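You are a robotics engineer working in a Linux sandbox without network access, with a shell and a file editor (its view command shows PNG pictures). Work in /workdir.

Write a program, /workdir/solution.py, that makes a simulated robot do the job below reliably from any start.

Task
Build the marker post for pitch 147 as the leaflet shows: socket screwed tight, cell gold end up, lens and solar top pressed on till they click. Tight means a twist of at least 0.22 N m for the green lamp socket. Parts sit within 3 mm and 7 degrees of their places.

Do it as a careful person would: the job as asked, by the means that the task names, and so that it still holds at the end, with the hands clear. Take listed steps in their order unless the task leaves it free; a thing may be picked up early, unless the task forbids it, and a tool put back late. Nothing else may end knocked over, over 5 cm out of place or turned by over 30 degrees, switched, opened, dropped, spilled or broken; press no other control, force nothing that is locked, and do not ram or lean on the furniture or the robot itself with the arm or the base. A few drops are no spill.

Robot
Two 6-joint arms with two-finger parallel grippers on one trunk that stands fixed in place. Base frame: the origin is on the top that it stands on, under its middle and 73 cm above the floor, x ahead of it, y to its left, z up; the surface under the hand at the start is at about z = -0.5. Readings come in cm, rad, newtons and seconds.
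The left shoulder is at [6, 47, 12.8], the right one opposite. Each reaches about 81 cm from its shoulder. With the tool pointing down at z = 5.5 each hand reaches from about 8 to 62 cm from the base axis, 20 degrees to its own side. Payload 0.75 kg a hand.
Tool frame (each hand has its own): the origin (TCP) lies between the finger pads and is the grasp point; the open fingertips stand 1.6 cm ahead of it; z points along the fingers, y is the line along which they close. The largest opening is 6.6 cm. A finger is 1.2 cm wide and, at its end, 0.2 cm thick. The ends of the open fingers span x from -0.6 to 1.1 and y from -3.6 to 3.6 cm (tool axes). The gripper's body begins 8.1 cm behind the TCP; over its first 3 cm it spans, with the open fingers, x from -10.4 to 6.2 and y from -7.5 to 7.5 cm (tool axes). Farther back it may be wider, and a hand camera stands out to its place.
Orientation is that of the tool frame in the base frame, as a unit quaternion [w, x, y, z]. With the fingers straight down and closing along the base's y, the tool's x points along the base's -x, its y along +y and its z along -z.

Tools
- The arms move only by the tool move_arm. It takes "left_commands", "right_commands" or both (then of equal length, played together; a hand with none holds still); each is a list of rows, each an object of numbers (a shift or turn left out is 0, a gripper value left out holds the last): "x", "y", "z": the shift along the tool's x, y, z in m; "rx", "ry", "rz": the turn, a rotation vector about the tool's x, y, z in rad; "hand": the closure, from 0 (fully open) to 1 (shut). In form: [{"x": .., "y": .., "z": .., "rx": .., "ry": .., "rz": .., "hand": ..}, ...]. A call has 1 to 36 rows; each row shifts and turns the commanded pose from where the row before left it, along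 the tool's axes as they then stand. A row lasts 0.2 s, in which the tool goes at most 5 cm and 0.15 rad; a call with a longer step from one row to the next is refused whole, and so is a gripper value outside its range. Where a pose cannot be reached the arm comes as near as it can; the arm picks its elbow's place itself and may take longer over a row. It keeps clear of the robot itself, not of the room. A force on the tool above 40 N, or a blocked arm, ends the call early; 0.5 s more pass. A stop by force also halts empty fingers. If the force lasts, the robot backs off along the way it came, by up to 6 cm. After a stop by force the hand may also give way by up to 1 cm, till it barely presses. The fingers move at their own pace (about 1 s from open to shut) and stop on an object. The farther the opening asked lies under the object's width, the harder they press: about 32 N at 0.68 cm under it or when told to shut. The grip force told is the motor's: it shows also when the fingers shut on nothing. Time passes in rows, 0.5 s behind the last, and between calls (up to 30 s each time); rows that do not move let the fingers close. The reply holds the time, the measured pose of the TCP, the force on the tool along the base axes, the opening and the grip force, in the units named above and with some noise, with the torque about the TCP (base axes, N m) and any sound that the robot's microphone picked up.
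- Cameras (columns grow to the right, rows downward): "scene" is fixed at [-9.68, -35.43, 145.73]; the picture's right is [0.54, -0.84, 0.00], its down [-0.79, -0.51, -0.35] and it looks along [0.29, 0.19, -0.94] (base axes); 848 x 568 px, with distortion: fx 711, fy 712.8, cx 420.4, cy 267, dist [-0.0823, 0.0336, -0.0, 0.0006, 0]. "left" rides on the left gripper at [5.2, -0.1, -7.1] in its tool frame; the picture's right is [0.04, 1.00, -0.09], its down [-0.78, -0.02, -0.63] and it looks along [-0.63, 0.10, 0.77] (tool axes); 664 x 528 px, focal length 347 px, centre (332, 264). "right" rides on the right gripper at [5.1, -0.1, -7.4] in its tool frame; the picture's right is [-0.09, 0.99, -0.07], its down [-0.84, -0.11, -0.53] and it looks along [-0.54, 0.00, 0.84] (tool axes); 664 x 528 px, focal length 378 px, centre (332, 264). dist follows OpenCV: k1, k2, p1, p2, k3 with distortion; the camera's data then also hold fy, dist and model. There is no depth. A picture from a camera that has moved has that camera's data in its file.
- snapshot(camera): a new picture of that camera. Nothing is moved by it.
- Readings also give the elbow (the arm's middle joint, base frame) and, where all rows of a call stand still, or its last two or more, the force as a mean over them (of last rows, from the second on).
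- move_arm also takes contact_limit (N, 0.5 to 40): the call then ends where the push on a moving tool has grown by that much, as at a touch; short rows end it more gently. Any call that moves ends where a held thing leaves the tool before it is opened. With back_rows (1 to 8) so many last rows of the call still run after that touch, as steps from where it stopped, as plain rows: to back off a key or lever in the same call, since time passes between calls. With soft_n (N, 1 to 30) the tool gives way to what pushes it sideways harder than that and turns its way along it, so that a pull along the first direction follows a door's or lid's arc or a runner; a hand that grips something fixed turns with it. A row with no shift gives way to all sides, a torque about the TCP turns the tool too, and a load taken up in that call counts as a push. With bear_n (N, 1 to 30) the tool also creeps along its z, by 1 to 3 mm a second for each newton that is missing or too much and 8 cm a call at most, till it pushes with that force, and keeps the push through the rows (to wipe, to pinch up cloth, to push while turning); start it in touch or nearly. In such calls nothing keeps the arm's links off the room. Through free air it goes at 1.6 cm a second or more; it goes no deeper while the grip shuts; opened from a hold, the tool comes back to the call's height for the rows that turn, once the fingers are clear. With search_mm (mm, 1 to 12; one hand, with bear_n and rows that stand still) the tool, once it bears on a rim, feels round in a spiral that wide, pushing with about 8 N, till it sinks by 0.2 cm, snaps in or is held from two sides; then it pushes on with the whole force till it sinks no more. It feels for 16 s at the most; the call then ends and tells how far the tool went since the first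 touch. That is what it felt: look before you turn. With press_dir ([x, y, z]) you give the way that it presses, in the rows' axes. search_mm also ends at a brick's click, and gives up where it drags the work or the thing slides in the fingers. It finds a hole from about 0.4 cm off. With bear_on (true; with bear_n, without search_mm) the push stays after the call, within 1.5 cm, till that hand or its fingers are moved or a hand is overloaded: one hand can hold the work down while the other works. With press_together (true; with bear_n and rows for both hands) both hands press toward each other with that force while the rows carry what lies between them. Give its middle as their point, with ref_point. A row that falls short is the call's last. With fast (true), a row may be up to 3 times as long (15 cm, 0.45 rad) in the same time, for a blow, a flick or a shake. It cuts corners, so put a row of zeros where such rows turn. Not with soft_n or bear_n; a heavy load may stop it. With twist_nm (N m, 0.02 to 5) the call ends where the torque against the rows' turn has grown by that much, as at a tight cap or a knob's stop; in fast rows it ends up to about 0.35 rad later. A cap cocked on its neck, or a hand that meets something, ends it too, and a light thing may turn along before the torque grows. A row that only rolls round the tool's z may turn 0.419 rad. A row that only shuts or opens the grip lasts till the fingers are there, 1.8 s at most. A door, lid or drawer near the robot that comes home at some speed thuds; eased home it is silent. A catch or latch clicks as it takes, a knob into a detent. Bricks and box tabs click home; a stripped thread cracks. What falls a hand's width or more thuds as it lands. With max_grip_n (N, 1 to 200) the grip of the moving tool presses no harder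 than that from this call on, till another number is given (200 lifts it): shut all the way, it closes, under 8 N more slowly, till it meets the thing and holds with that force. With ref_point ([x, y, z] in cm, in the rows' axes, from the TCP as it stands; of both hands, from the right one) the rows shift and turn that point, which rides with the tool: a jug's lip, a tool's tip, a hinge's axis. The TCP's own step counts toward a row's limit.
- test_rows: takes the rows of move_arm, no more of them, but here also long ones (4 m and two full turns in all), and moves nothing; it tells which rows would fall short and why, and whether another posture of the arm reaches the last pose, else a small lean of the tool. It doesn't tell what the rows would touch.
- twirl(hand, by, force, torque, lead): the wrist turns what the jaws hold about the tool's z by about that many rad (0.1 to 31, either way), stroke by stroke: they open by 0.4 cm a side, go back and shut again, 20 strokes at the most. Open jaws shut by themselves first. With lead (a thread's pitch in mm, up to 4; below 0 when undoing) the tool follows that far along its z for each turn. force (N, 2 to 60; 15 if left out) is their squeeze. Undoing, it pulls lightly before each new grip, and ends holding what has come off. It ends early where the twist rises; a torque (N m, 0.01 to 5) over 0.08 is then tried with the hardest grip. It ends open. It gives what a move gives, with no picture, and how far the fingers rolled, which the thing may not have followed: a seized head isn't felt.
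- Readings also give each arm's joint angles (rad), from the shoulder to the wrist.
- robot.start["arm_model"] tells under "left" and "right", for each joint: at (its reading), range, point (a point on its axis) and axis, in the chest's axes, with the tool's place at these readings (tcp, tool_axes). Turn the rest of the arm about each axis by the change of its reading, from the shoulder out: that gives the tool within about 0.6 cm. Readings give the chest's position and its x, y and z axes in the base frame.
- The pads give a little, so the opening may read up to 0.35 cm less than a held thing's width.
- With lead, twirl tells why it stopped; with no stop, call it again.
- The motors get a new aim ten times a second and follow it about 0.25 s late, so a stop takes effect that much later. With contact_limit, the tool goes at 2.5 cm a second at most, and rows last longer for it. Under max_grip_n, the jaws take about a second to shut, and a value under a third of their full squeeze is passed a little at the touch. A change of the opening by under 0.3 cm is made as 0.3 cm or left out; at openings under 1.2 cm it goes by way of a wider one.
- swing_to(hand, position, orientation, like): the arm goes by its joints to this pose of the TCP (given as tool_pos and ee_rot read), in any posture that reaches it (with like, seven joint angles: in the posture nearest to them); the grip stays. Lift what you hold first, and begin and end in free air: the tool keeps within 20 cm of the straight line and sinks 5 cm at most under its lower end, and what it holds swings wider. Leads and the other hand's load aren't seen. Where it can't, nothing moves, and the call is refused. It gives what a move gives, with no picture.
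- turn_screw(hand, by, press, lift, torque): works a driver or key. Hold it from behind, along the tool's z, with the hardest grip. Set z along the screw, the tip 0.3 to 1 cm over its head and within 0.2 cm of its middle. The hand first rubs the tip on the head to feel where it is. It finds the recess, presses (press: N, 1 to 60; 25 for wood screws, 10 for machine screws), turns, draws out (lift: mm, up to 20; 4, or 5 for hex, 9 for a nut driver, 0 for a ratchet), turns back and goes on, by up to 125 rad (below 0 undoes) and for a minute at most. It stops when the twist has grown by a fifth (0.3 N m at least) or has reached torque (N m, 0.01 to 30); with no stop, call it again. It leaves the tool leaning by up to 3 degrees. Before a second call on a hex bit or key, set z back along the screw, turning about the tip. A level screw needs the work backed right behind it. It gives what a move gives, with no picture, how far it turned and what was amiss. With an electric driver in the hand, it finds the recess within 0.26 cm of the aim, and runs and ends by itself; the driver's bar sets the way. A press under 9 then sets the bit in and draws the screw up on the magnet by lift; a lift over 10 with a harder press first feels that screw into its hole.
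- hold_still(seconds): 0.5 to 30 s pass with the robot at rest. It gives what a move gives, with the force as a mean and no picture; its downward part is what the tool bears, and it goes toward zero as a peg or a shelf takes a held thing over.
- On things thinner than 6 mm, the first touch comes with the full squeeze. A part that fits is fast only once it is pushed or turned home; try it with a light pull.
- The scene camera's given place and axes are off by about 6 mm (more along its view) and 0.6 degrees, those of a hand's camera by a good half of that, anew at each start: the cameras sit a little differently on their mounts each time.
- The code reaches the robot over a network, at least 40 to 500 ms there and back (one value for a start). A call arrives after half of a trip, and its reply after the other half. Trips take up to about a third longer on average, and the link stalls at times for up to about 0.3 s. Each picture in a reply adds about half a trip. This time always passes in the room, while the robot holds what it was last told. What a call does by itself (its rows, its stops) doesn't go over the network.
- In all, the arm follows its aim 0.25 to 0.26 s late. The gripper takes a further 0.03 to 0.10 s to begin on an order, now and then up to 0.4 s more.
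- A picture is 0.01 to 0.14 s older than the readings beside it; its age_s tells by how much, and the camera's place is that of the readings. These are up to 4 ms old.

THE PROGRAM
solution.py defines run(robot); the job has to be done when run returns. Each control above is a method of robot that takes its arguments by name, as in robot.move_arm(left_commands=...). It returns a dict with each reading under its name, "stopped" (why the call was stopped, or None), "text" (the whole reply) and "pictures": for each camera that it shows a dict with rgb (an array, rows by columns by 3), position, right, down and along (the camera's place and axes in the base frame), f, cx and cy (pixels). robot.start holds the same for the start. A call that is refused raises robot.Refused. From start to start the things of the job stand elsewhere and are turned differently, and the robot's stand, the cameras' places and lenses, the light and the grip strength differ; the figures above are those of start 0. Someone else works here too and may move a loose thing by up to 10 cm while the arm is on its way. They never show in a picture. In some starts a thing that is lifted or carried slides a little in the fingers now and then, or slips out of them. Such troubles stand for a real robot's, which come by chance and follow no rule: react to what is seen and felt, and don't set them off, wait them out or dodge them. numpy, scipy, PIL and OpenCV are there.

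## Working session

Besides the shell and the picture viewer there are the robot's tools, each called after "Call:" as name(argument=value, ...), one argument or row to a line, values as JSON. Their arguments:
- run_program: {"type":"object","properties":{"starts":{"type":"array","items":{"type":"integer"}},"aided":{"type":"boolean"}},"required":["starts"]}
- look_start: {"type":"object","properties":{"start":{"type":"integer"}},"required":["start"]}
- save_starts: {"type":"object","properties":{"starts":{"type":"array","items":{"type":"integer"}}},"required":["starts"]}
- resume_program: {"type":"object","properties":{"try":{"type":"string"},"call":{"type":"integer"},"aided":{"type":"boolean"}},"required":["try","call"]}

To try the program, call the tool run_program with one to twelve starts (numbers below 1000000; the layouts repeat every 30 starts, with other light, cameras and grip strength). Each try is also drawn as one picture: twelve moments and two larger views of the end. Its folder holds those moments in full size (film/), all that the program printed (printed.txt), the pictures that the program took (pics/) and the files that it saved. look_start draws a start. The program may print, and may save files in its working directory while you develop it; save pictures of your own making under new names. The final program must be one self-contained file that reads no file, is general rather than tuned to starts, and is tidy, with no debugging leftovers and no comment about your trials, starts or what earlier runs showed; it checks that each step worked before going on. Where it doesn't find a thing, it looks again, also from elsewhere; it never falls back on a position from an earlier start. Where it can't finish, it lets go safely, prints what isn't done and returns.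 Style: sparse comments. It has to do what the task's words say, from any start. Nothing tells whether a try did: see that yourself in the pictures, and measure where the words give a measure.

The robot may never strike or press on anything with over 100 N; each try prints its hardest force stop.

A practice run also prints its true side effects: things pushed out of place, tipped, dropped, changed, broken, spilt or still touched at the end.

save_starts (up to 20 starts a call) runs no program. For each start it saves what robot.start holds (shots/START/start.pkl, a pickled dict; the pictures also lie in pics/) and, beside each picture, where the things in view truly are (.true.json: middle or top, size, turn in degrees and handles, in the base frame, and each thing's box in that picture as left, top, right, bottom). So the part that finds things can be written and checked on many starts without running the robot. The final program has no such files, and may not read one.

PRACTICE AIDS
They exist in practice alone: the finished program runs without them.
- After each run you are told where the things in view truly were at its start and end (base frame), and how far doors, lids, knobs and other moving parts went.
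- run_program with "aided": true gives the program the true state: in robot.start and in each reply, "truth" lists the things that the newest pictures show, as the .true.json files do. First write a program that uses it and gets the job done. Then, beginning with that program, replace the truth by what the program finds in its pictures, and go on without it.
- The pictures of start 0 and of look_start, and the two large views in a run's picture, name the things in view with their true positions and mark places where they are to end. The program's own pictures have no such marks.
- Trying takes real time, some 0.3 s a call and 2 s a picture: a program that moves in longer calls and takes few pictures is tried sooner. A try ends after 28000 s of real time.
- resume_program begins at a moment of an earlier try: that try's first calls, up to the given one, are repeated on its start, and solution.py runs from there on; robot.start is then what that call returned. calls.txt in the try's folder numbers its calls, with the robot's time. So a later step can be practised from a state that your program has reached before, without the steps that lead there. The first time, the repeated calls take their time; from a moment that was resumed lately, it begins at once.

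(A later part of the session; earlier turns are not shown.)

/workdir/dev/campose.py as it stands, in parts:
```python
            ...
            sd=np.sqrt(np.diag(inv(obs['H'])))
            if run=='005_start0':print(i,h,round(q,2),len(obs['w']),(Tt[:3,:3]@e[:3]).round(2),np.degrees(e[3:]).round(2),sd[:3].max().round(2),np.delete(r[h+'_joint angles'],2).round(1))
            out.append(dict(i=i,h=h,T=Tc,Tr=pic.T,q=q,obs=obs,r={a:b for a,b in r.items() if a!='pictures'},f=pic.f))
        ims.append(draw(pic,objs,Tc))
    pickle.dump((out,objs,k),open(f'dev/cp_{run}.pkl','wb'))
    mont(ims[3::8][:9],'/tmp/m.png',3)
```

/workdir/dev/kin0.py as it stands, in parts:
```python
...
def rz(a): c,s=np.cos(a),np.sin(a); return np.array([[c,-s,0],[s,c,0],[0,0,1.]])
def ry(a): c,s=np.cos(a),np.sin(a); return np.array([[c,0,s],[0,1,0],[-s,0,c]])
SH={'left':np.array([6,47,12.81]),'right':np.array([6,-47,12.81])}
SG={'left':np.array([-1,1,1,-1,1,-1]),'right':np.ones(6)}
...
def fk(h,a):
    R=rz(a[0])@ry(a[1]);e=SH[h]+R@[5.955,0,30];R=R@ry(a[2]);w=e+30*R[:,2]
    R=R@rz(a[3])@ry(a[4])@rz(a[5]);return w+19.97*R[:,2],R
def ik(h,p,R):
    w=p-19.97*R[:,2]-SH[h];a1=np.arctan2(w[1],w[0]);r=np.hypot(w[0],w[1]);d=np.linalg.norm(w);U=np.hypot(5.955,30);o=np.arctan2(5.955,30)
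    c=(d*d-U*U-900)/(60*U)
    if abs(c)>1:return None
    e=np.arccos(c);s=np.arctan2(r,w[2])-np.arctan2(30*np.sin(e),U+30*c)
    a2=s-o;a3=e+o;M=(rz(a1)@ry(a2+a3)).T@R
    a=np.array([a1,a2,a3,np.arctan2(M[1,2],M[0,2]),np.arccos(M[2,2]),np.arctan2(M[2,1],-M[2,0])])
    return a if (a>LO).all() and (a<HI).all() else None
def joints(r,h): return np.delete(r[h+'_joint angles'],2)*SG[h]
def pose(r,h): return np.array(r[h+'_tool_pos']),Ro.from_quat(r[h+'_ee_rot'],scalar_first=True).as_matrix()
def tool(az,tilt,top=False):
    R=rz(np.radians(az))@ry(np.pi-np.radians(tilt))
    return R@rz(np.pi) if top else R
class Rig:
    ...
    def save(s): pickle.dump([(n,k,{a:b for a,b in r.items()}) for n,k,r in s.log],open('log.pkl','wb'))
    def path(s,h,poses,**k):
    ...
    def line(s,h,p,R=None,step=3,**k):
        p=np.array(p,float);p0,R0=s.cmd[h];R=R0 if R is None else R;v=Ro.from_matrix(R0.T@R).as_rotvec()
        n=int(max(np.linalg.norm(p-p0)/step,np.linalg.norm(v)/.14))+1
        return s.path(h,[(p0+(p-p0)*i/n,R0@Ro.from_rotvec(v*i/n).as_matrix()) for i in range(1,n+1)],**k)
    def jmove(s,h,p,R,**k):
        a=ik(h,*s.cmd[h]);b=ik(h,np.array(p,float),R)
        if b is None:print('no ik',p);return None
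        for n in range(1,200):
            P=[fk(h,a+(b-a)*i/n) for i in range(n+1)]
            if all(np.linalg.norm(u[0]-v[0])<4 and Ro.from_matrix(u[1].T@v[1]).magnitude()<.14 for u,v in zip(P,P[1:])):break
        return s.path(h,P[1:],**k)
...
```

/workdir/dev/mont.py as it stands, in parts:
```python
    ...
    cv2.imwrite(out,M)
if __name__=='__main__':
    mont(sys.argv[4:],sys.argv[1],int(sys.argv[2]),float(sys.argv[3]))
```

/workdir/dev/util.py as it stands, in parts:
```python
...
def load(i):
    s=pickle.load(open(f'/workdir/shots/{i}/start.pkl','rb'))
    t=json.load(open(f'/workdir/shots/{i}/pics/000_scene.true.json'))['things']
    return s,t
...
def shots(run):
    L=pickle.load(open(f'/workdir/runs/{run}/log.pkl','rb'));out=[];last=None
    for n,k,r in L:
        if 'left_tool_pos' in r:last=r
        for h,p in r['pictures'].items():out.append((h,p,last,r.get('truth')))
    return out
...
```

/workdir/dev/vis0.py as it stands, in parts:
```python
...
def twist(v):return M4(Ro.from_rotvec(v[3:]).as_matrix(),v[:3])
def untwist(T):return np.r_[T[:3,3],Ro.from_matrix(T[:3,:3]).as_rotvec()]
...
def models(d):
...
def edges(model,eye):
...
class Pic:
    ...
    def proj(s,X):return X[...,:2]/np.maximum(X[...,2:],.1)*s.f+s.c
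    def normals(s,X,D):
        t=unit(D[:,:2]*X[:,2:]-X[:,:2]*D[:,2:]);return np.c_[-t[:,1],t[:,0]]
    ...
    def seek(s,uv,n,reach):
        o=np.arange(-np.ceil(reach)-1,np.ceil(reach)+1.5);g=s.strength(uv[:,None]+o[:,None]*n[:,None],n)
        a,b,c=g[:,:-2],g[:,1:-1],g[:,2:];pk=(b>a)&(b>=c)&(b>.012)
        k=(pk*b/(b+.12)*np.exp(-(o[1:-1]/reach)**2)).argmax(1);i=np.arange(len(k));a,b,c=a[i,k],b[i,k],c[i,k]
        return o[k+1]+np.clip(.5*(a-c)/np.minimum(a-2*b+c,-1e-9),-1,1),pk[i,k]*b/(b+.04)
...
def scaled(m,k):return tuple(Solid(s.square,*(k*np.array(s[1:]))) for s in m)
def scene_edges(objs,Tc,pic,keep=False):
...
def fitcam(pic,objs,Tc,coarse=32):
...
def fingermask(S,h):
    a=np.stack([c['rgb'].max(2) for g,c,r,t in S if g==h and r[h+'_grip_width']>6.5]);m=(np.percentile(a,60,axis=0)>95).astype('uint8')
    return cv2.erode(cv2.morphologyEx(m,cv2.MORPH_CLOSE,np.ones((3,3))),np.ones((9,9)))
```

View /tmp/m.png

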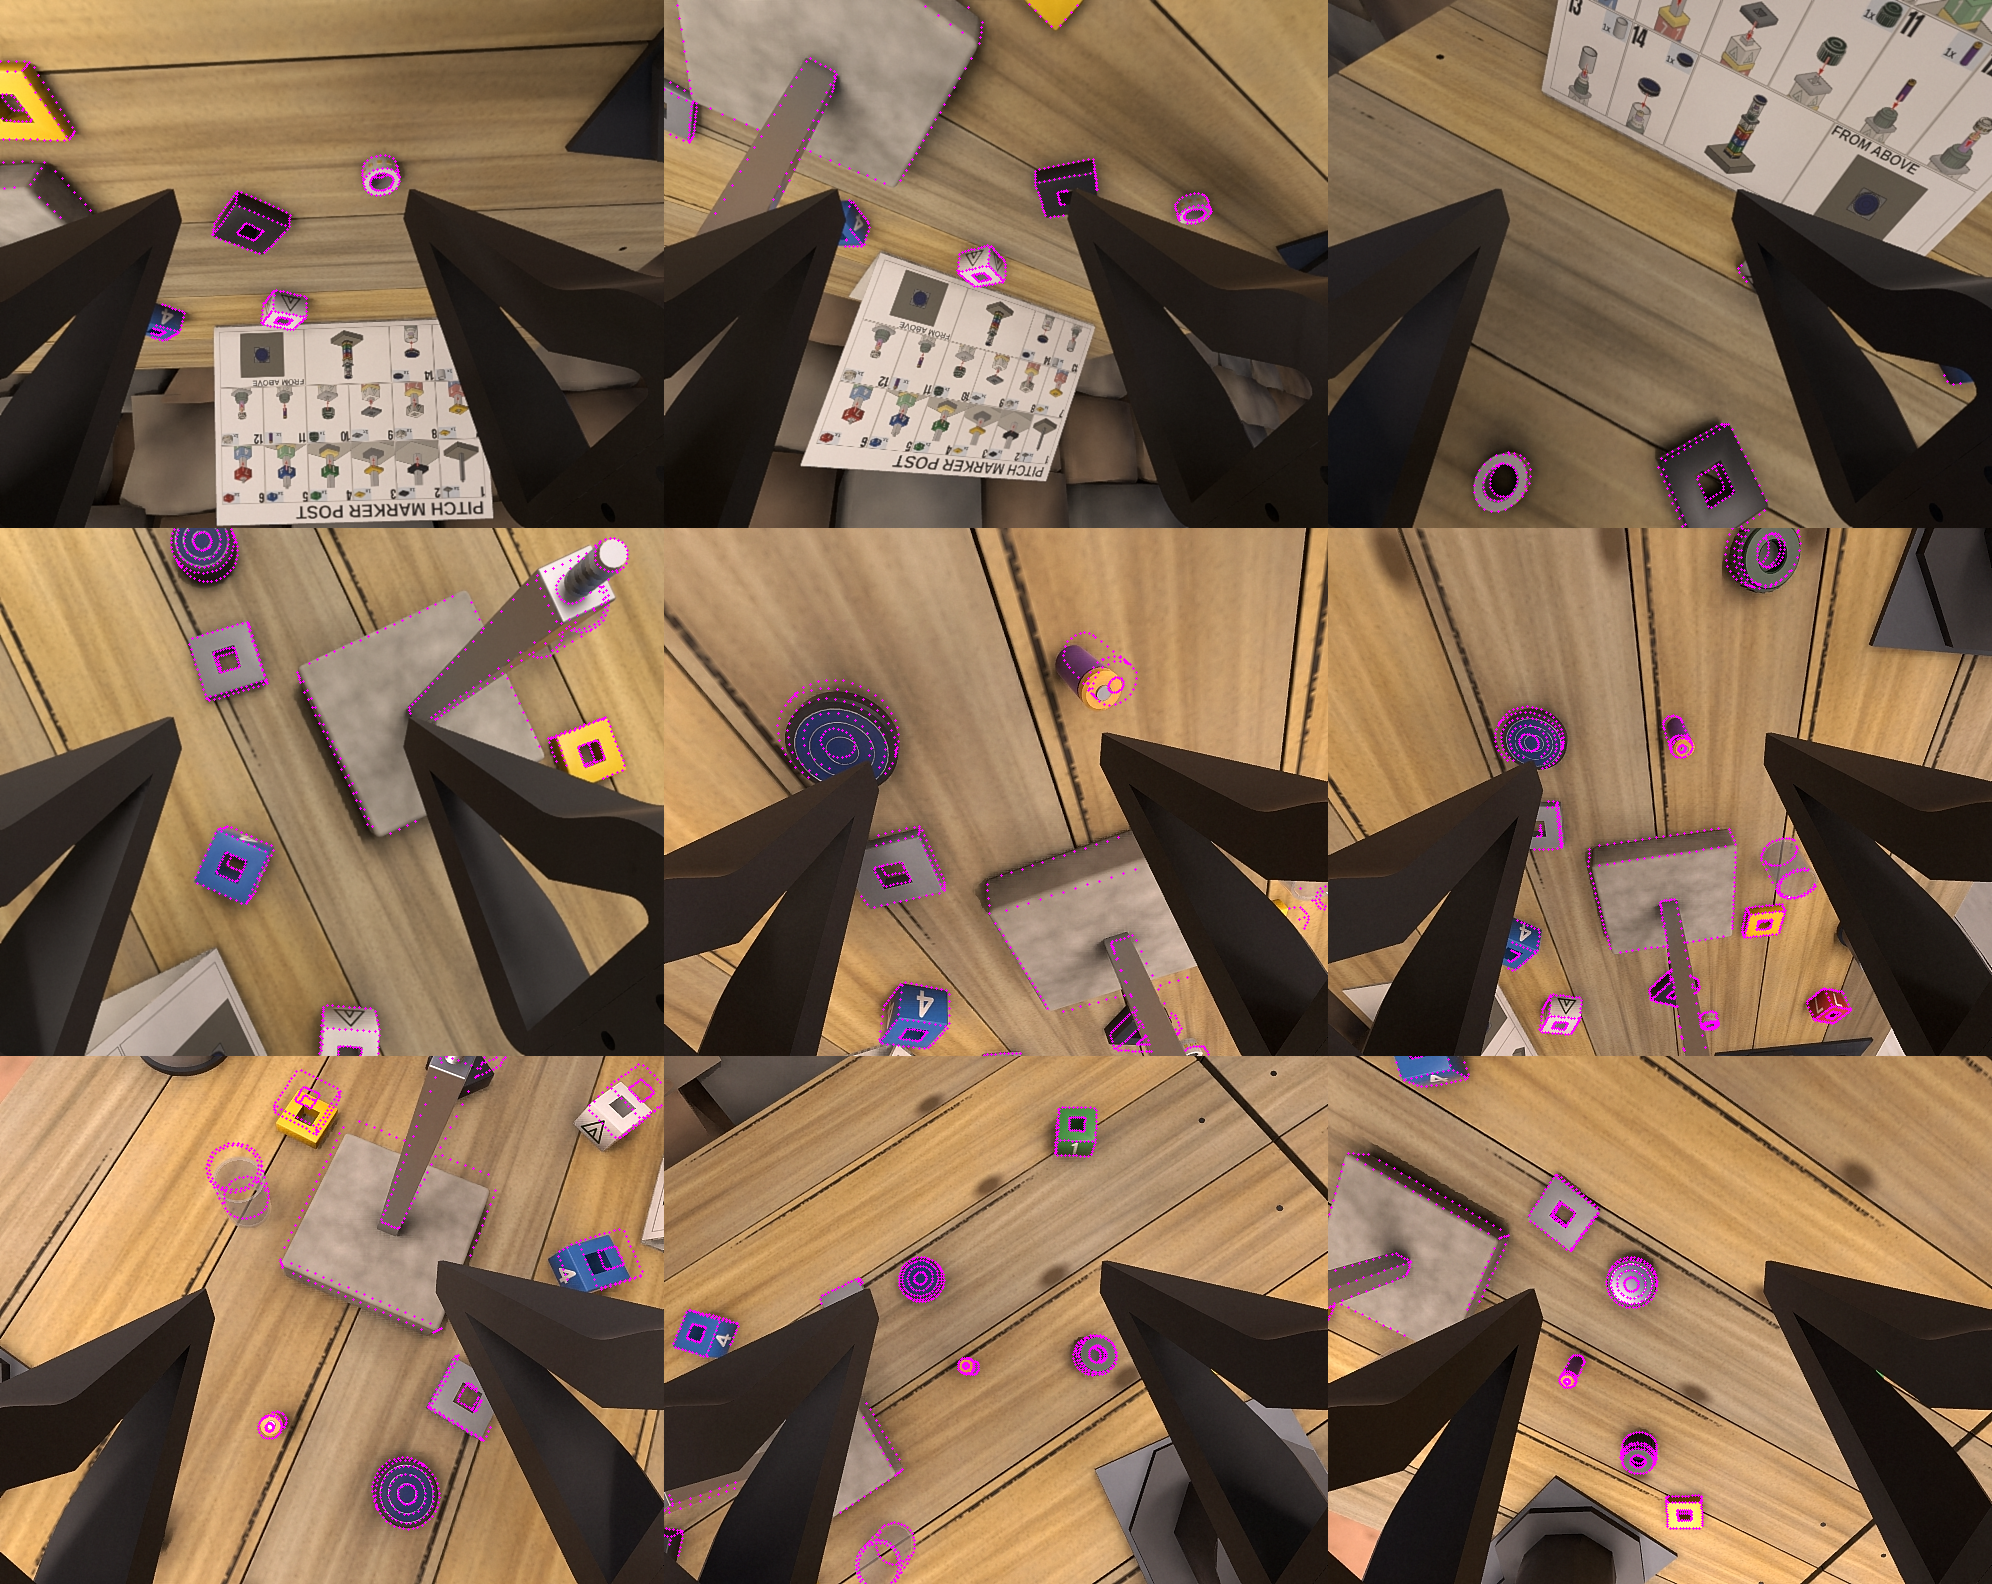

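```bash
cd /workdir; cat > dev/ba.py <<'E'
from dev.vis0 import *
from dev.kin0 import fk,ik,SG,joints
from scipy.optimize import least_squares
import sys
def FK(h,a):p,R=fk(h,a);return M4(R,p)
def qs(V,h):
    X=[inv(FK(h,joints(v['r'],h)))@v['Tr'] for v in V]
    X=M4(Ro.from_matrix([x[:3,:3] for x in X]).mean().as_matrix(),np.mean([x[:3,3] for x in X],0))
    Q=[]
    for v in V:
        T=v['Tr']@inv(X);Q.append(ik(h,T[:3,3],T[:3,:3]))
    return np.array(Q),X
if __name__=='__main__':
  runs=['005_start0','005_start2','005_start5','004_start0'];Dt={}
  for run in runs:
    V,objs,k=pickle.load(open(f'dev/cp_{run}.pkl','rb'));S=shots(run);masks={h:fingermask(S,h) for h in SG}
    V=[v for v in V if v['i']>2 and not(run[:3]=='004' and (v['i']>=40))and not(run=='005_start0' and v['i']>78)]
    for v in V:v['c']=S[v['i']][1];v['m']=masks[v['h']]
    for h in SG:
        W=[v for v in V if v['h']==h];Q,X=qs(W,h)
        f=lambda x:np.r_[np.concatenate([untwist(inv(v['T'])@FK(h,q+x[:6])@X@twist(x[6:]))*[1,1,1,30,30,30] for v,q in zip(W,Q)]),x*.1]
        x=Dt['005_start0'][3][h] if run[:3]=='004' else least_squares(f,np.zeros(12),loss='cauchy',f_scale=.2).x
        Dt.setdefault(run,[V,objs,k,{}])[3][h]=x
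        for v,q in zip(W,Q):v['T']=FK(h,q+x[:6])@X@twist(x[6:])
  dim=dict(DIM,bar=.82,hole=.9,barz=21.2);keys=list(dim);nd=len(keys)
  for it,reach in enumerate((4,4,3,3,2.5,2,2,2)):
    n=nd+len(runs)*43;H=np.zeros((n,n));b=np.zeros(n);M=models(dim);Mp=[models({**dim,k:dim[k]+1e-4}) for k in keys];tot=[]
    for ri,run in enumerate(runs):
        V,objs,k,_=Dt[run];objs[:]=[(nm,scaled(M[nm],k),T) for nm,m,T in objs];o0=nd+ri*43
        if it==0:Dt[run].append([o[2].copy() for o in objs])
        for j,o in enumerate(objs):
            e=untwist(inv(o[2])@Dt[run][4][j])[[0,1,5]];s=slice(o0+3*j,o0+3*j+3);w=np.array([1/.01**2]*2+[1/.005**2]);H[s,s]+=np.diag(w);b[s]+=w*e
        for v in V:
            pic=Pic(v['c']);pic.free=v['m']
            if it in(0,2,4):v['T']=fitcam(pic,objs,v['T'],0)[0]
            Tc=v['T'];P,D,W,J,I=scene_edges(objs,Tc,pic)
            if run[:3]=='004' and v['i']<=23:W=W*(J!=9)
            X=app(inv(Tc),P);nn=pic.normals(X,D@Tc[:3,:3]);d,w=pic.seek(pic.proj(X),nn,reach);A=jac(pic,X,nn);w=w*W/(1+(d/(reach*.45))**2)**2
            B=np.zeros((len(P),n));Aw=A[:,:3]@Tc[:3,:3].T
            for j in np.unique(J):
                nm,m,T=objs[j];s=J==j;eye=app(inv(T),Tc[:3,3]);P0=edges(m,eye)[0];Ao=Aw[s]@T[:3,:3];p=P0[I[s]]
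                B[s,o0+3*j:o0+3*j+3]=np.c_[Ao[:,:2],np.cross(p,Ao)[:,2]];B[s,o0+42]=(Ao*p).sum(1)/k
                for ki in range(nd):
                    if Mp[ki][nm]!=M[nm]:
                        P1=edges(scaled(Mp[ki][nm],k),eye)[0]
                        if len(P1)==len(P0):B[s,ki]=(((P1-P0)[I[s]]/1e-4).clip(-2,2)*Ao).sum(1)
            Ha=A.T@(A*w[:,None])+np.diag([1]*3+[1e2]*3);Hab=A.T@(B*w[:,None]);ba=A.T@(w*d);Hi=inv(Ha)
            H+=B.T@(B*w[:,None])-Hab.T@Hi@Hab;b+=B.T@(w*d)-Hab.T@Hi@ba;v['sch']=(Hi,Hab,ba);v['H']=Ha;v['q']=w.sum()/W.sum();tot.append((v['q'],np.sqrt((w*d*d).sum()/w.sum())))
    H+=np.eye(n)*20;H[0,0]+=1e9;x=np.linalg.solve(H,b);sd=np.sqrt(np.diag(inv(H)))
    for ki,k in enumerate(keys):dim[k]+=x[ki]
    for ri,run in enumerate(runs):
        V,objs=Dt[run][:2];o0=nd+ri*43;Dt[run][2]+=x[o0+42]
        for j,o in enumerate(objs):a=x[o0+3*j:];o[2][:]=o[2]@twist(np.r_[a[:2],0,0,0,a[2]])
        for v in V:Hi,Hab,ba=v.pop('sch');v['T']=v['T']@inv(twist(Hi@(ba-Hab@x)))
    print(it,np.mean(tot,0),[round(Dt[r][2],4) for r in runs],flush=True)
  print({k:round(float(v),3) for k,v in dim.items()})
  for run in runs:
    for v in Dt[run][0]:del v['c'],v['m']
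  pickle.dump((Dt,dim),open('dev/ba.pkl','wb'))
E
time python3 dev/ba.py
cat > dev/errm.py <<'E'
from dev.ba import *
Dt,dim=pickle.load(open('dev/ba.pkl','rb'))
for run in list(Dt)[:3]:
    for h in SG:
        W=[v for v in Dt[run][0] if v['h']==h and np.sqrt(np.diag(inv(v['H'])))[:3].max()<.1];Q,X=qs(W,h)
        res=lambda x:np.array([untwist(inv(v['T'])@FK(h,q+x[:6])@X@twist(x[6:])) for v,q in zip(W,Q)])
        f=lambda x:np.r_[(res(x)*[1,1,1,30,30,30]).ravel(),x*np.r_[[.1]*9,3,3,3]]
        x=least_squares(f,np.zeros(12),loss='cauchy',f_scale=.2).x;r=res(x)
        print(run,h,len(W),np.degrees(x[:6]).round(2),x[6:9].round(2),np.degrees(x[9:]).round(2),'rms',r[:,:3].std(0),np.degrees(r[:,3:].std(0)))
        if run=='005_start0' and h=='right':
            for v,q in zip(W,Q):
                T=v['T']@inv(X@twist(x[6:]));print(v['i'],round(v['q'],2),q.round(2),np.degrees(ik(h,T[:3,3],T[:3,:3])-q).round(2))
E
python3 dev/errm.py
```

```text
0 [0.535 0.725] [np.float64(0.9175), np.float64(0.9638), np.float64(1.0136), np.float64(0.9186)]Traceback (most recent call last):
  File "/workdir/dev/ba.py", line 29, in <module>
    V,objs,k,_=Dt[run];objs[:]=[(nm,scaled(M[nm],k),T) for nm,m,T in objs];o0=nd+ri*43
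    ^^^^^^^^^^
ValueError: too many values to unpack (expected 4)

real	0m28.755s
user	0m50.332s
sys	0m0.371s
Traceback (most recent call last):
  File "/workdir/dev/errm.py", line 2, in <module>
    Dt,dim=pickle.load(open('dev/ba.pkl','rb'))
                       ~~~~^^^^^^^^^^^^^^^^^^^
FileNotFoundError: [Errno 2] No such file or directory: 'dev/ba.pkl'
```

```bash
cd /workdir; sed -i 's/V,objs,k,_=Dt\[run\];/V,objs,k=Dt[run][:3];/' dev/ba.py; time python3 dev/ba.py;python3 dev/errm.py
```

```text
0 [0.535 0.725] [np.float64(0.9175), np.float64(0.9638), np.float64(1.0136), np.float64(0.9186)]
1 [0.599 0.616] [np.float64(0.9166), np.float64(0.9622), np.float64(1.0127), np.float64(0.918)]
2 [0.588 0.462] [np.float64(0.9169), np.float64(0.9617), np.float64(1.0125), np.float64(0.9177)]
3 [0.595 0.452] [np.float64(0.917), np.float64(0.9614), np.float64(1.0124), np.float64(0.9175)]
4 [0.571 0.398] [np.float64(0.9172), np.float64(0.9615), np.float64(1.0125), np.float64(0.9175)]
5 [0.535 0.342] [np.float64(0.9173), np.float64(0.9616), np.float64(1.0126), np.float64(0.9174)]
6 [0.537 0.339] [np.float64(0.9174), np.float64(0.9617), np.float64(1.0127), np.float64(0.9174)]
7 [0.541 0.336] [np.float64(0.9175), np.float64(0.9619), np.float64(1.0128), np.float64(0.9174)]
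{'slab': 8.0, 'slabh': 3.329, 'slabb': 0.235, 'bar': 0.983, 'barz': 21.432, 'stud': 0.451, 'studz': 22.877, 'hole': 1.041, 'bev': 0.134, 'plinth': 2.799, 'plinthh': 1.746, 'band': 2.571, 'bandh': 1.146, 'block': 2.414, 'blockh': 3.17, 'cover': 2.817, 'coverh': 0.965, 'sock': 2.352, 'sockz': 2.147, 'neck': 2.072, 'sockh': 2.899, 'bore': 0.969, 'borez': 1.8, 'cell': 0.877, 'cellh': 4.737, 'gold': 4.125, 'nub': 0.298, 'ring': 1.537, 'ringh': 1.508, 'ringi': 0.946, 'lens': 2.445, 'lensi': 2.125, 'lensh': 5.054, 'sol': 2.819, 'solh': 1.707, 'sol0': 0.633, 's1': 2.403, 's2': 1.679, 's3': 0.895}
005_start0 left 25 [-0.49  0.29 -0.41  1.83  0.64 -0.07] [ 0.05 -0.01 -0.23] [0.26 0.08 0.08] rms [0.109 0.109 0.076] [0.119 0.125 0.074]
005_start0 right 33 [-1.51  0.97 -1.68  2.37  3.64 -2.95] [ 0.27 -0.2  -0.62] [-0.1  -0.04 -0.15] rms [0.403 0.404 0.298] [0.338 0.512 0.313]
41 0.53 [ 0.53  0.09  1.9   0.02  1.13 -0.95] [-1.71  1.77 -3.04  2.34  4.76 -3.44]
42 0.53 [ 0.43  0.03  1.57  0.2   1.6  -1.99] [-1.48  2.1  -3.28  2.03  4.77 -2.9 ]
43 0.27 [ 0.86 -0.34  2.17  0.02  1.44  0.38] [-0.03  1.48 -0.9   1.48  1.7   0.13]
44 0.58 [ 1.27  0.1   1.67 -0.11  1.34  1.15] [-2.63 -0.23 -0.83  2.67  3.59 -4.4 ]
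45 0.55 [ 1.38 -0.55  2.27 -0.19  1.26  0.68] [-4.77 -0.34 -0.79  3.3   3.15 -6.65]
46 0.56 [ 1.48 -0.13  1.56 -0.08  1.63  1.09] [-3.39 -0.63 -0.48  2.84  3.55 -4.9 ]
47 0.62 [ 0.28 -0.03  1.83  0.14  1.23 -1.18] [-1.38  2.26 -3.32  2.18  4.75 -2.92]
48 0.54 [-0.22 -0.16  1.96  0.33  1.32 -1.64] [-0.34  2.4  -3.06  1.81  4.12 -1.81]
49 0.57 [ 0.36 -0.09  1.7  -0.01  1.53 -1.37] [-1.48  2.31 -3.06  2.23  4.25 -3.1 ]
50 0.56 [ 0.58 -0.23  1.45 -0.1   1.97 -1.15] [-2.45  1.99 -2.4   2.31  3.64 -3.91]
51 0.57 [ 1.24  0.17  1.23 -0.28  1.78 -1.25] [-2.21  0.79 -2.12  2.34  4.07 -3.86]
52 0.52 [ 1.82 -0.06  1.47 -0.14  1.82  2.5 ] [-2.4  -1.63  0.5   2.08  3.34 -4.01]
53 0.54 [-0.12 -0.48  2.01  0.8   1.05  2.43] [-0.94  1.43 -1.16  2.23  3.22 -2.87]
54 0.58 [ 0.72 -0.29  1.53  0.68  1.75  1.68] [-3.76  0.99 -1.31  2.97  5.13 -4.41]
55 0.51 [ 0.78 -0.01  1.96 -0.37  1.06 -2.12] [-1.65  1.08 -1.99  2.39  3.76 -3.59]
56 0.57 [ 0.64 -0.34  2.19 -0.    0.91  2.84] [-2.39  0.86 -1.32  3.09  3.48 -4.45]
57 0.6 [0.35 0.05 1.67 0.72 1.62 1.22] [-2.    1.58 -2.2   2.    4.52 -3.02]
58 0.57 [ 0.81 -0.13  1.93 -0.63  0.98 -2.15] [-1.79  1.04 -1.48  2.56  2.98 -3.35]
59 0.54 [ 0.77 -0.1   1.79 -0.35  0.85 -2.55] [-1.89  0.88 -1.52  3.2   3.38 -3.85]
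60 0.55 [0.87 0.26 1.   0.15 1.55 2.39] [-2.21  0.46 -1.36  2.77  3.96 -3.51]
61 0.61 [-0.17 -0.09  2.16  1.09  1.09  1.41] [-1.03  1.54 -1.76  1.92  3.68 -2.48]
62 0.6 [ 0.9   0.02  1.36 -0.    1.07  2.79] [-2.22  0.26 -0.83  3.29  3.5  -3.8 ]
63 0.62 [ 1.03  0.54  0.6   0.03  1.42 -2.9 ] [-1.78  0.46 -1.59  2.71  4.15 -3.04]
64 0.6 [ 1.2   0.63  0.3  -0.6   1.86 -2.62] [-1.74  1.34 -3.35  2.34  4.38 -3.64]
65 0.53 [ 1.1  -0.5   1.87 -0.76  1.5  -1.78] [-3.3   0.74 -1.13  2.99  1.85 -3.9 ]
66 0.47 [ 0.59 -0.01  1.91 -0.36  1.2  -1.29] [-1.7   1.7  -2.67  2.44  3.91 -3.59]
67 0.56 [ 1.4  -0.25  1.79 -0.74  1.5  -1.35] [-2.66  0.15 -0.96  2.62  2.47 -3.75]
68 0.59 [ 1.28  0.41  0.87 -0.66  1.81 -1.52] [-2.01  1.   -2.54  2.46  3.83 -3.73]
69 0.54 [ 0.58 -0.74  2.37 -0.14  0.65 -2.9 ] [-3.08  1.23 -1.03  5.05  2.57 -5.95]
70 0.57 [ 0.69  0.12  1.63  0.02  1.05 -2.91] [-1.6   0.88 -1.86  2.47  4.1  -3.35]
71 0.25 [ 0.65 -0.07  1.83  0.21  1.32  1.41] [-1.67  0.52 -0.41  2.36  2.31 -2.43]
72 0.55 [0.41 0.46 0.7  0.12 1.75 2.82] [-1.35  2.17 -4.14  2.16  5.06 -2.67]
77 0.55 [0.41 0.46 0.7  0.12 1.76 2.82] [-1.3   2.05 -4.    2.09  4.99 -2.66]
005_start2 left 32 [-0.49  0.29 -0.57  1.74  0.68  2.98] [ 0.2  -0.17 -1.34] [-0.14  0.05 -0.  ] rms [0.086 0.105 0.075] [0.133 0.137 0.094]
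005_start2 right 31 [ 0.46  0.29 -0.49 -0.64  0.04 -1.12] [-0.17  0.09 -0.15] [ 0.07 -0.12 -0.02] rms [0.123 0.075 0.054] [0.152 0.13  0.063]
005_start5 left 33 [ 1.01 -0.09  0.15 -2.31  0.41 -1.89] [-0.    0.17 -0.2 ] [-0.28  0.15  0.1 ] rms [0.104 0.069 0.06 ] [0.118 0.212 0.053]
005_start5 right 32 [ 0.4   0.41 -0.69 -1.54  0.98 -0.3 ] [ 0.26 -0.02  0.36] [-0.12 -0.03 -0.1 ] rms [0.109 0.14  0.127] [0.228 0.263 0.128]
real	1m54.708s
user	3m40.300s
sys	0m0.288s
```

```bash
cd /workdir; cat > dev/errm.py <<'E'
from dev.ba import *
from dev.kin0 import rz,ry,SH
Dt,dim=pickle.load(open('dev/ba.pkl','rb'))
def grav(h,a):
    R1=rz(a[0])@ry(a[1]);e=R1@[5.955,0,30];R2=R1@ry(a[2]);w=e+30*R2[:,2];R3=R2@rz(a[3]);R=R3@ry(a[4])@rz(a[5])
    ms=[(.8,e*.7),(.75,e+18*R2[:,2]),(.8,w+R@[-1.8,0,9.5])]
    tq=lambda ax,o,m:sum(np.cross(c-o,[0,0,-k*.0981])@ax for k,c in m)
    return np.array([0,tq(R1[:,1],0,ms),tq(R1[:,1],e,ms[1:]),tq(R2[:,2],w,ms[2:]),tq(R3[:,1],w,ms[2:]),tq(R[:,2],w,ms[2:])])
for name,on in(('base shift',[0,1,2]),('+sag',[0,1,2,3]),('+tilt',[0,1,2,3,4]),('+lash',[0,1,2,3,5])):
  print(name)
  for run in list(Dt)[:3]:
    for h in SG:
        W=[v for v in Dt[run][0] if v['h']==h and np.sqrt(np.diag(inv(v['H'])))[:3].max()<.1 and v['q']>.4];Q,X=qs(W,h);G=[grav(h,q) for q in Q]
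        m=np.repeat([i in on for i in range(6)],[6,6,3,6,2,6]);L=[np.linalg.cholesky(inv(inv(v['H'])*2+np.diag([.02**2]*3+[.0003**2]*3))).T for v in W]
        def res(y):
            x=np.zeros(len(m));x[m]=y
            return np.array([untwist(inv(v['T'])@twist(np.r_[x[12:15],x[21:23],0])@FK(h,q+x[:6]+x[15:21]*g+x[23:]*np.tanh(g/.05))@X@twist(x[6:12])) for v,q,g in zip(W,Q,G)])
        f=lambda x:np.r_[np.einsum('nij,nj->ni',L,res(x)).ravel(),x*.5]
        o=least_squares(f,np.zeros(m.sum()),loss='soft_l1');r=res(o.x);x=np.zeros(len(m));x[m]=o.x
        print(run[4:],h[0],len(W),round(o.cost/len(W),1),np.degrees(x[:6]).round(1),x[6:9].round(2),np.degrees(x[9:12]).round(1),'B',x[12:15].round(1),np.degrees(x[15:][m[15:]]).round(2),'rms',r[:,:3].std(0).round(2),np.degrees(r[:,3:].std(0)).round(2))
E
python3 dev/errm.py
```

```text
base shift
start0 l 25 2.4 [-0.6 -0.   0.   1.9  0.5  0.3] [ 0.04  0.06 -0.39] [ 0.3  0.3 -0.3] B [ 0.2 -0.2 -0.1] [] rms [0.07 0.06 0.02] [0.11 0.11 0.06]
start0 r 31 10.5 [-0.5 -0.1 -0.4  2.1  3.5 -0.5] [ 0.01  0.04 -0.81] [-0.   1.1 -1.4] B [ 1.  -0.2 -0.2] [] rms [0.14 0.18 0.09] [0.27 0.23 0.13]
start2 l 32 3.0 [-0.6 -0.1 -0.1  1.9  0.6  3.4] [ 0.14 -0.15 -1.51] [-0.1  0.3 -0.5] B [ 0.1 -0.2 -0.2] [] rms [0.07 0.12 0.04] [0.2  0.14 0.06]
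start2 r 31 3.2 [ 0.2  0.3 -0.6 -0.7  0.1 -3.1] [-0.02  0.15 -0.16] [ 0.1 -1.2  1.3] B [-0.3  0.1 -0.1] [] rms [0.06 0.09 0.06] [0.16 0.09 0.04]
start5 l 30 1.6 [ 0.7 -0.1  0.1 -2.3  0.4 -2.2] [ 0.    0.17 -0.2 ] [-0.3  0.   0.1] B [ 0.2  0.1 -0. ] [] rms [0.06 0.04 0.03] [0.11 0.17 0.04]
start5 r 32 8.5 [ 0.6 -0.  -0.3 -1.7  0.9  2.6] [ 0.02 -0.01  0.16] [-0.3  1.5 -2.3] B [ 0.1  0.1 -0.3] [] rms [0.13 0.18 0.07] [0.31 0.24 0.09]
+sag
start0 l 25 1.8 [-0.6 -0.1 -0.1  1.9  0.5  0.3] [ 0.03  0.02 -0.31] [ 0.4  0.4 -0.3] B [ 0.2 -0.2  0. ] [0.   0.01 0.05 0.28 0.09 1.16] rms [0.06 0.05 0.02] [0.08 0.1  0.05]
start0 r 31 9.9 [-0.5 -0.2  0.1  2.1  3.5 -0.5] [ 0.01  0.04 -0.79] [-0.   1.  -1.3] B [ 1.  -0.2 -0.2] [-0.    0.   -0.13  0.26 -0.01 -1.14] rms [0.13 0.17 0.09] [0.24 0.22 0.12]
start2 l 32 3.0 [-0.6 -0.1 -0.2  1.9  0.6  3.4] [ 0.14 -0.16 -1.46] [-0.1  0.3 -0.5] B [ 0.1 -0.2 -0.1] [ 0.   -0.    0.03  0.07  0.15  0.23] rms [0.07 0.11 0.04] [0.19 0.14 0.07]
start2 r 31 2.5 [ 0.2  0.4 -0.6 -0.7  0.  -3.1] [-0.02  0.11 -0.04] [ 0.1 -1.2  1.3] B [-0.3  0.1  0. ] [-0.   -0.   -0.02  0.3   0.28 -0.84] rms [0.05 0.07 0.06] [0.12 0.08 0.04]
start5 l 30 1.6 [ 0.7 -0.1  0.  -2.3  0.4 -2.2] [ 0.01  0.18 -0.22] [-0.3  0.   0.1] B [ 0.2  0.1 -0. ] [-0.    0.01  0.03 -0.03 -0.05  0.05] rms [0.07 0.04 0.03] [0.1  0.17 0.04]
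start5 r 32 7.6 [ 0.7 -0.   0.3 -1.7  0.9  2.6] [ 0.04 -0.06  0.39] [-0.2  1.5 -2.3] B [0.2 0.1 0. ] [ 0.    0.01 -0.15  0.54  0.66  0.12] rms [0.12 0.15 0.08] [0.26 0.22 0.08]
+tilt
start0 l 25 1.0 [-0.6 -0.3  0.1  1.9  0.5  0.4] [ 0.04  0.03 -0.39] [ 0.3  0.4 -0.3] B [ 0.1 -0.2 -0.2] [-0.    0.    0.   -0.01 -0.03  0.41  0.13  0.22] rms [0.05 0.03 0.02] [0.05 0.08 0.04]
start0 r 31 2.3 [-0.6 -0.4 -0.2  2.   3.6 -0.9] [ 0.01  0.09 -0.78] [ 0.1  0.9 -1.1] B [ 0.9 -0.2  0. ] [ 0.    0.01 -0.08  0.08 -0.01 -0.44  0.11  0.55] rms [0.03 0.05 0.03] [0.06 0.07 0.04]
start2 l 32 1.0 [-0.6 -0.3 -0.   1.9  0.6  3.5] [ 0.14 -0.14 -1.53] [-0.1  0.4 -0.6] B [ 0.1 -0.2 -0.1] [-0.    0.   -0.   -0.08 -0.01  0.41  0.08  0.32] rms [0.04 0.05 0.04] [0.08 0.07 0.04]
start2 r 31 1.6 [ 0.2  0.2 -0.6 -0.7  0.1 -3.2] [-0.02  0.14 -0.15] [ 0.1 -1.2  1.4] B [-0.3  0.1 -0.2] [ 0.   -0.01 -0.02 -0.02  0.   -0.8  -0.2   0.22] rms [0.05 0.05 0.06] [0.08 0.06 0.03]
start5 l 30 1.4 [ 0.7  0.  -0.1 -2.3  0.4 -2.2] [ 0.    0.17 -0.18] [-0.3  0.   0.1] B [0.2 0.1 0.1] [-0.    0.01  0.05  0.08  0.01  0.12 -0.14 -0.02] rms [0.06 0.04 0.04] [0.1  0.17 0.04]
start5 r 32 1.1 [ 0.6 -0.5 -0.1 -1.9  0.9  2.2] [0.02 0.01 0.21] [-0.2  1.4 -2.1] B [-0.   0.2 -0.2] [-0.    0.   -0.03  0.01  0.04 -0.4  -0.1   0.66] rms [0.05 0.04 0.03] [0.09 0.09 0.03]
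+lash
start0 l 25 1.8 [-0.6 -0.1 -0.1  1.9  0.5  0.3] [ 0.03  0.02 -0.3 ] [ 0.4  0.3 -0.3] B [ 0.2 -0.2  0. ] [ 0.    0.01  0.06  0.34  0.16 -0.45  0.   -0.05 -0.06 -0.02 -0.02  0.09] rms [0.06 0.05 0.02] [0.08 0.09 0.05]
start0 r 31 9.8 [-0.5 -0.1  0.1  2.1  3.5 -0.5] [ 0.01  0.03 -0.78] [-0.   1.  -1.3] B [ 1.  -0.2 -0.2] [ 0.    0.   -0.14  0.19  0.03 -7.97  0.   -0.12  0.07  0.03 -0.01  0.38] rms [0.13 0.16 0.09] [0.24 0.22 0.12]
start2 l 32 2.9 [-0.6 -0.1 -0.1  1.9  0.6  3.4] [ 0.14 -0.17 -1.46] [-0.1  0.3 -0.5] B [ 0.1 -0.2 -0.1] [-0.   -0.    0.02  0.08 -0.01 13.42  0.   -0.06 -0.06 -0.01  0.03 -0.7 ] rms [0.07 0.11 0.04] [0.19 0.14 0.07]
start2 r 31 2.5 [ 0.2  0.2 -0.3 -0.7  0.1 -3.1] [-0.02  0.1  -0.03] [ 0.1 -1.2  1.4] B [-0.3  0.1  0. ] [  0.    -0.    -0.02   0.28   0.24 -19.05   0.     0.19  -0.28   0.01   0.01   1.03] rms [0.05 0.07 0.06] [0.12 0.08 0.04]
start5 l 30 1.6 [ 0.7 -0.1  0.  -2.3  0.4 -2.2] [ 0.01  0.18 -0.22] [-0.3  0.   0.1] B [ 0.2  0.1 -0. ] [ 0.    0.01  0.03 -0.06 -0.07  3.28  0.   -0.06  0.01  0.01  0.   -0.18] rms [0.07 0.04 0.03] [0.1  0.17 0.04]
start5 r 32 7.4 [ 0.7 -0.   0.1 -1.7  0.9  2.6] [ 0.04 -0.05  0.4 ] [-0.2  1.5 -2.3] B [0.2 0.1 0. ] [-0.    0.   -0.13  0.63  1.25 -0.54  0.   -0.01  0.09 -0.04 -0.07  0.04] rms [0.12 0.15 0.08] [0.25 0.22 0.09]
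```

```bash
cd /workdir; cat > dev/e4.py <<'E'
def run(robot):
    g=Rig(robot);h='right';rng=np.random.default_rng(0)
    def rd():
        a=joints(g.r,h);p,R=pose(g.r,h);return ik(h,p,fk(h,a)[1])
    def go(qs):return g.path(h,[fk(h,q) for q in qs])
    def sh(tag,q):print(tag,((rd()-q)*1000).round(1),(10*(pose(g.r,h)[0]-fk(h,q)[0])).round(1))
    try:
        g.line(h,g.cmd[h][0]+[-2,-4,5]);g.jmove(h,[33,-10,29],tool(92,42,True));q0=ik(h,*g.cmd[h])
        go([q0-.04,q0-.04,q0-.02,q0,q0,q0]);qa=rd();sh('lag',q0)
        for k in list(range(1,13))+list(range(8,-8,-4))+list(range(-8,-20,-1)):go([q0+k*.001]);sh('stair %d'%k,qa)
        for k in range(4):
            go([q0+rng.normal(0,.01,6),q0-.04,q0-.04,q0-.04,q0-.02,q0,q0,q0]);sh('again',q0)
        for per in(1,2,3):
          for k in range(3):
            go([q0+rng.normal(0,.02,6)]*3)
            n=30//per;go([q0+(-1)**i*a for i,a in enumerate(np.linspace(.02,.002,n)) for _ in range(per)]+[q0]);sh('dither%d'%per,q0)
        for a in(6,9,12,15,18,22,26,30):
            for sg in(1,1,-1,-1):
                qa=rd();go([qa,qa+sg*a*.001,qa]);sh('pulse %d'%(sg*a),qa)
    finally:g.save()
E
cat dev/kin0.py dev/e4.py > solution.py
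```

```text
(no output)
```

Call:
run_program(
  starts=[0],
  aided=true,
)

```text
start 0: the program crashed; ended at 33 s after 32 calls; force stops 0; side effects: none; picture: runs/006_start0/film.png
truly, at the start (base frame, cm): black post plinth middle [27.5, 12.4, 0.3], turned 151.0 degrees; yellow reflector band middle [23.8, -52.8, 0.0], turned 134.0 degrees; green number block middle [53.1, -51.2, 1.0], turned 152.0 degrees; blue number block middle [48.4, -1.0, 1.0], turned 140.0 degrees; red number block middle [0.8, 19.7, 1.0], turned -23.0 degrees; yellow reflector band middle [17.4, -1.8, 0.0], turned 5.0 degrees; white tent block middle [43.6, 15.7, 1.0], turned -110.0 degrees; grey cover plate middle [44.8, -17.5, 0.0], turned -88.0 degrees; purple lamp cell middle [32.2, -28.3, 1.8], turned 54.0 degrees; white light ring middle [20.5, 22.8, 0.2], turned -72.0 degrees; green lamp socket middle [27.8, -41.5, 0.9], turned 157.0 degrees; clear lamp lens middle [18.0, -13.1, 1.8], turned -77.0 degrees; black solar top middle [44.0, -27.0, 0.3], turned -76.0 degrees; marker post foot middle [30.9, -8.5, 10.0], turned -80.0 degrees; leaflet middle [57.8, 26.3, 11.9], turned -80.0 degrees
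truly, at the end (base frame, cm): black post plinth middle [27.5, 12.4, 0.3], turned 151.0 degrees; yellow reflector band middle [23.8, -52.8, 0.0], turned 134.0 degrees; green number block middle [53.1, -51.2, 1.0], turned 152.0 degrees; blue number block middle [48.4, -1.0, 1.0], turned 140.0 degrees; red number block middle [0.8, 19.7, 1.0], turned -23.0 degrees; yellow reflector band middle [17.4, -1.8, 0.0], turned 5.0 degrees; white tent block middle [43.6, 15.7, 1.0], turned -110.0 degrees; grey cover plate middle [44.8, -17.5, 0.0], turned -88.0 degrees; purple lamp cell middle [32.2, -28.3, 1.8], turned 54.0 degrees; white light ring middle [20.5, 22.8, 0.2], turned -72.0 degrees; clear lamp lens middle [18.0, -13.1, 1.8], turned -77.0 degrees; black solar top middle [44.0, -27.0, 0.3], turned -76.0 degrees; leaflet middle [57.8, 26.3, 11.9], turned -80.0 degrees; marker post foot middle [30.9, -8.5, 10.0], turned -80.0 degrees
  3.5] [-3.4  1.  -4.2]
stair 7 [ 4.7  2.9 11.9  8.8  1.2  9.5] [-3.7  1.4 -5. ]
stair 8 [ 4.6  5.2 13.9 12.5  6.3  5.9] [-4.8  1.4 -6.8]
stair 9 [ 5.7  7.2 13.3 12.9  6.5 11.9] [-5.   2.  -7.4]
stair 10 [ 6.8  6.8 14.1 13.3  6.7 10.8] [-5.6  2.2 -7.5]
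stair 11 [10.1  8.4 16.1 12.6  7.5 12.6] [-6.9  2.9 -9.1]
stair 12 [10.  11.9 17.  13.6 19.7 15.3] [ -8.7   2.2 -11.7]
stair 8 [ 8.8 13.4 15.1 13.9 16.8 14.5] [ -7.4   2.5 -11.4]
stair 4 [ 7.3 13.3 14.4  6.9  9.6 12.5] [ -4.9   2.  -11.4]
stair 0 [ 0.5 12.  14.7  7.   6.7  0.1] [ -2.1   0.3 -10.7]
stair -4 [-2.9 12.3  9.   0.2  0.2 -0.4] [ 1.6 -0.3 -8.9]
stair -8 [-6.5 10.3  7.6 -1.9 -4.4 -2. ] [ 3.8 -1.2 -7.4]
stair -9 [-6.8  8.9  6.  -1.1 -6.7 -4.1] [ 4.2 -1.  -5.9]
stair -10 [-6.7  9.9  3.1 -1.3 -6.  -4.5] [ 4.5 -0.7 -5.3]
stair -11 [-8.6  5.5  2.1 -7.5 -6.1 -7.8] [ 5.4 -2.3 -3.6]
stair -12 [ -8.3   4.4   3.2  -7.4 -10.   -6.1] [ 5.7 -2.1 -3.2]
stair -13 [ -9.4   4.2   3.8  -4.9  -9.7 -10.3] [ 5.7 -2.2 -3.1]
stair -14 [ -9.9   3.9   2.2  -6.6 -11.5  -9.9] [ 6.5 -2.3 -2.4]
stair -15 [-11.6   4.1   1.2  -6.9 -11.1  -9.1] [ 7.2 -2.7 -2.2]
stair -16 [-12.    1.3   0.2  -9.7 -13.1 -14.6] [ 7.7 -3.2 -0.7]
stair -17 [-13.3  -0.2   0.1  -9.  -15.9 -12.3] [ 8.4 -3.4  0.3]
stair -18 [-14.3   1.5  -3.9  -8.9 -14.1 -14.4] [ 9.1 -3.3  1. ]
stair -19 [-17.8  -0.8  -4.8  -9.8 -13.3 -16.6] [10.1 -4.6  2.2]
Traceback (most recent call last):
  File "solution.py", line 69, in run
    go([q0+rng.normal(0,.01,6),q0-.04,q0-.04,q0-.04,q0-.02,q0,q0,q0]);sh('again',q0)
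    ~~^^^^^^^^^^^^^^^^^^^^^^^^^^^^^^^^^^^^^^^^^^^^^^^^^^^^^^^^^^^^^^^
  File "solution.py", line 62, in go
    def go(qs):return g.path(h,[fk(h,q) for q in qs])
                      ~~~~~~^^^^^^^^^^^^^^^^^^^^^^^^^
  File "solution.py", line 41, in path
    r=s.call('move_arm',**{h+'_commands':rows},**k)
  File "solution.py", line 29, in call
    t=time.time();r=getattr(s.robot,name)(**k);r['wall']=time.time()-t;r['cmd']=dict(s.cmd);s.log.append((name,k,r))
                    ~~~~~~~~~~~~~~~~~~~~~^^^^^
Refused: row 2 steps farther than a row can; nothing moved
```

```bash
cd /workdir; head -56 runs/006_start0/printed.txt
```

```text
lag [-2.6 -7.5 -2.2 -1.2 -1.8 -6.9] [ 0.7 -1.3  4.2]
stair 1 [ 0.   0.  -0.4 -0.1  0.3  0.2] [0.  0.  0.1]
stair 2 [ 1.3  0.5  5.   0.8  0.6 -1.8] [-1.1  0.  -2.1]
stair 3 [ 1.1 -0.4  8.5 10.  -0.8 -0.4] [-2.2  0.7 -2. ]
stair 4 [ 1.1  0.6  6.7  9.4  1.4 -0.7] [-2.2  0.7 -2. ]
stair 5 [ 1.9 -0.3 13.4  9.7 -1.3  0.4] [-2.9  0.5 -3.9]
stair 6 [ 3.9 -0.5 14.6  9.2 -3.2  3.5] [-3.4  1.  -4.2]
stair 7 [ 4.7  2.9 11.9  8.8  1.2  9.5] [-3.7  1.4 -5. ]
stair 8 [ 4.6  5.2 13.9 12.5  6.3  5.9] [-4.8  1.4 -6.8]
stair 9 [ 5.7  7.2 13.3 12.9  6.5 11.9] [-5.   2.  -7.4]
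stair 10 [ 6.8  6.8 14.1 13.3  6.7 10.8] [-5.6  2.2 -7.5]
stair 11 [10.1  8.4 16.1 12.6  7.5 12.6] [-6.9  2.9 -9.1]
stair 12 [10.  11.9 17.  13.6 19.7 15.3] [ -8.7   2.2 -11.7]
stair 8 [ 8.8 13.4 15.1 13.9 16.8 14.5] [ -7.4   2.5 -11.4]
stair 4 [ 7.3 13.3 14.4  6.9  9.6 12.5] [ -4.9   2.  -11.4]
stair 0 [ 0.5 12.  14.7  7.   6.7  0.1] [ -2.1   0.3 -10.7]
stair -4 [-2.9 12.3  9.   0.2  0.2 -0.4] [ 1.6 -0.3 -8.9]
stair -8 [-6.5 10.3  7.6 -1.9 -4.4 -2. ] [ 3.8 -1.2 -7.4]
stair -9 [-6.8  8.9  6.  -1.1 -6.7 -4.1] [ 4.2 -1.  -5.9]
stair -10 [-6.7  9.9  3.1 -1.3 -6.  -4.5] [ 4.5 -0.7 -5.3]
stair -11 [-8.6  5.5  2.1 -7.5 -6.1 -7.8] [ 5.4 -2.3 -3.6]
stair -12 [ -8.3   4.4   3.2  -7.4 -10.   -6.1] [ 5.7 -2.1 -3.2]
stair -13 [ -9.4   4.2   3.8  -4.9  -9.7 -10.3] [ 5.7 -2.2 -3.1]
stair -14 [ -9.9   3.9   2.2  -6.6 -11.5  -9.9] [ 6.5 -2.3 -2.4]
stair -15 [-11.6   4.1   1.2  -6.9 -11.1  -9.1] [ 7.2 -2.7 -2.2]
stair -16 [-12.    1.3   0.2  -9.7 -13.1 -14.6] [ 7.7 -3.2 -0.7]
stair -17 [-13.3  -0.2   0.1  -9.  -15.9 -12.3] [ 8.4 -3.4  0.3]
stair -18 [-14.3   1.5  -3.9  -8.9 -14.1 -14.4] [ 9.1 -3.3  1. ]
stair -19 [-17.8  -0.8  -4.8  -9.8 -13.3 -16.6] [10.1 -4.6  2.2]
Traceback (most recent call last):
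  File "solution.py", line 69, in run
    go([q0+rng.normal(0,.01,6),q0-.04,q0-.04,q0-.04,q0-.02,q0,q0,q0]);sh('again',q0)
    ~~^^^^^^^^^^^^^^^^^^^^^^^^^^^^^^^^^^^^^^^^^^^^^^^^^^^^^^^^^^^^^^^
  File "solution.py", line 62, in go
    def go(qs):return g.path(h,[fk(h,q) for q in qs])
                      ~~~~~~^^^^^^^^^^^^^^^^^^^^^^^^^
  File "solution.py", line 41, in path
    r=s.call('move_arm',**{h+'_commands':rows},**k)
  File "solution.py", line 29, in call
    t=time.time();r=getattr(s.robot,name)(**k);r['wall']=time.time()-t;r['cmd']=dict(s.cmd);s.log.append((name,k,r))
                    ~~~~~~~~~~~~~~~~~~~~~^^^^^
Refused: row 2 steps farther than a row can; nothing moved
```

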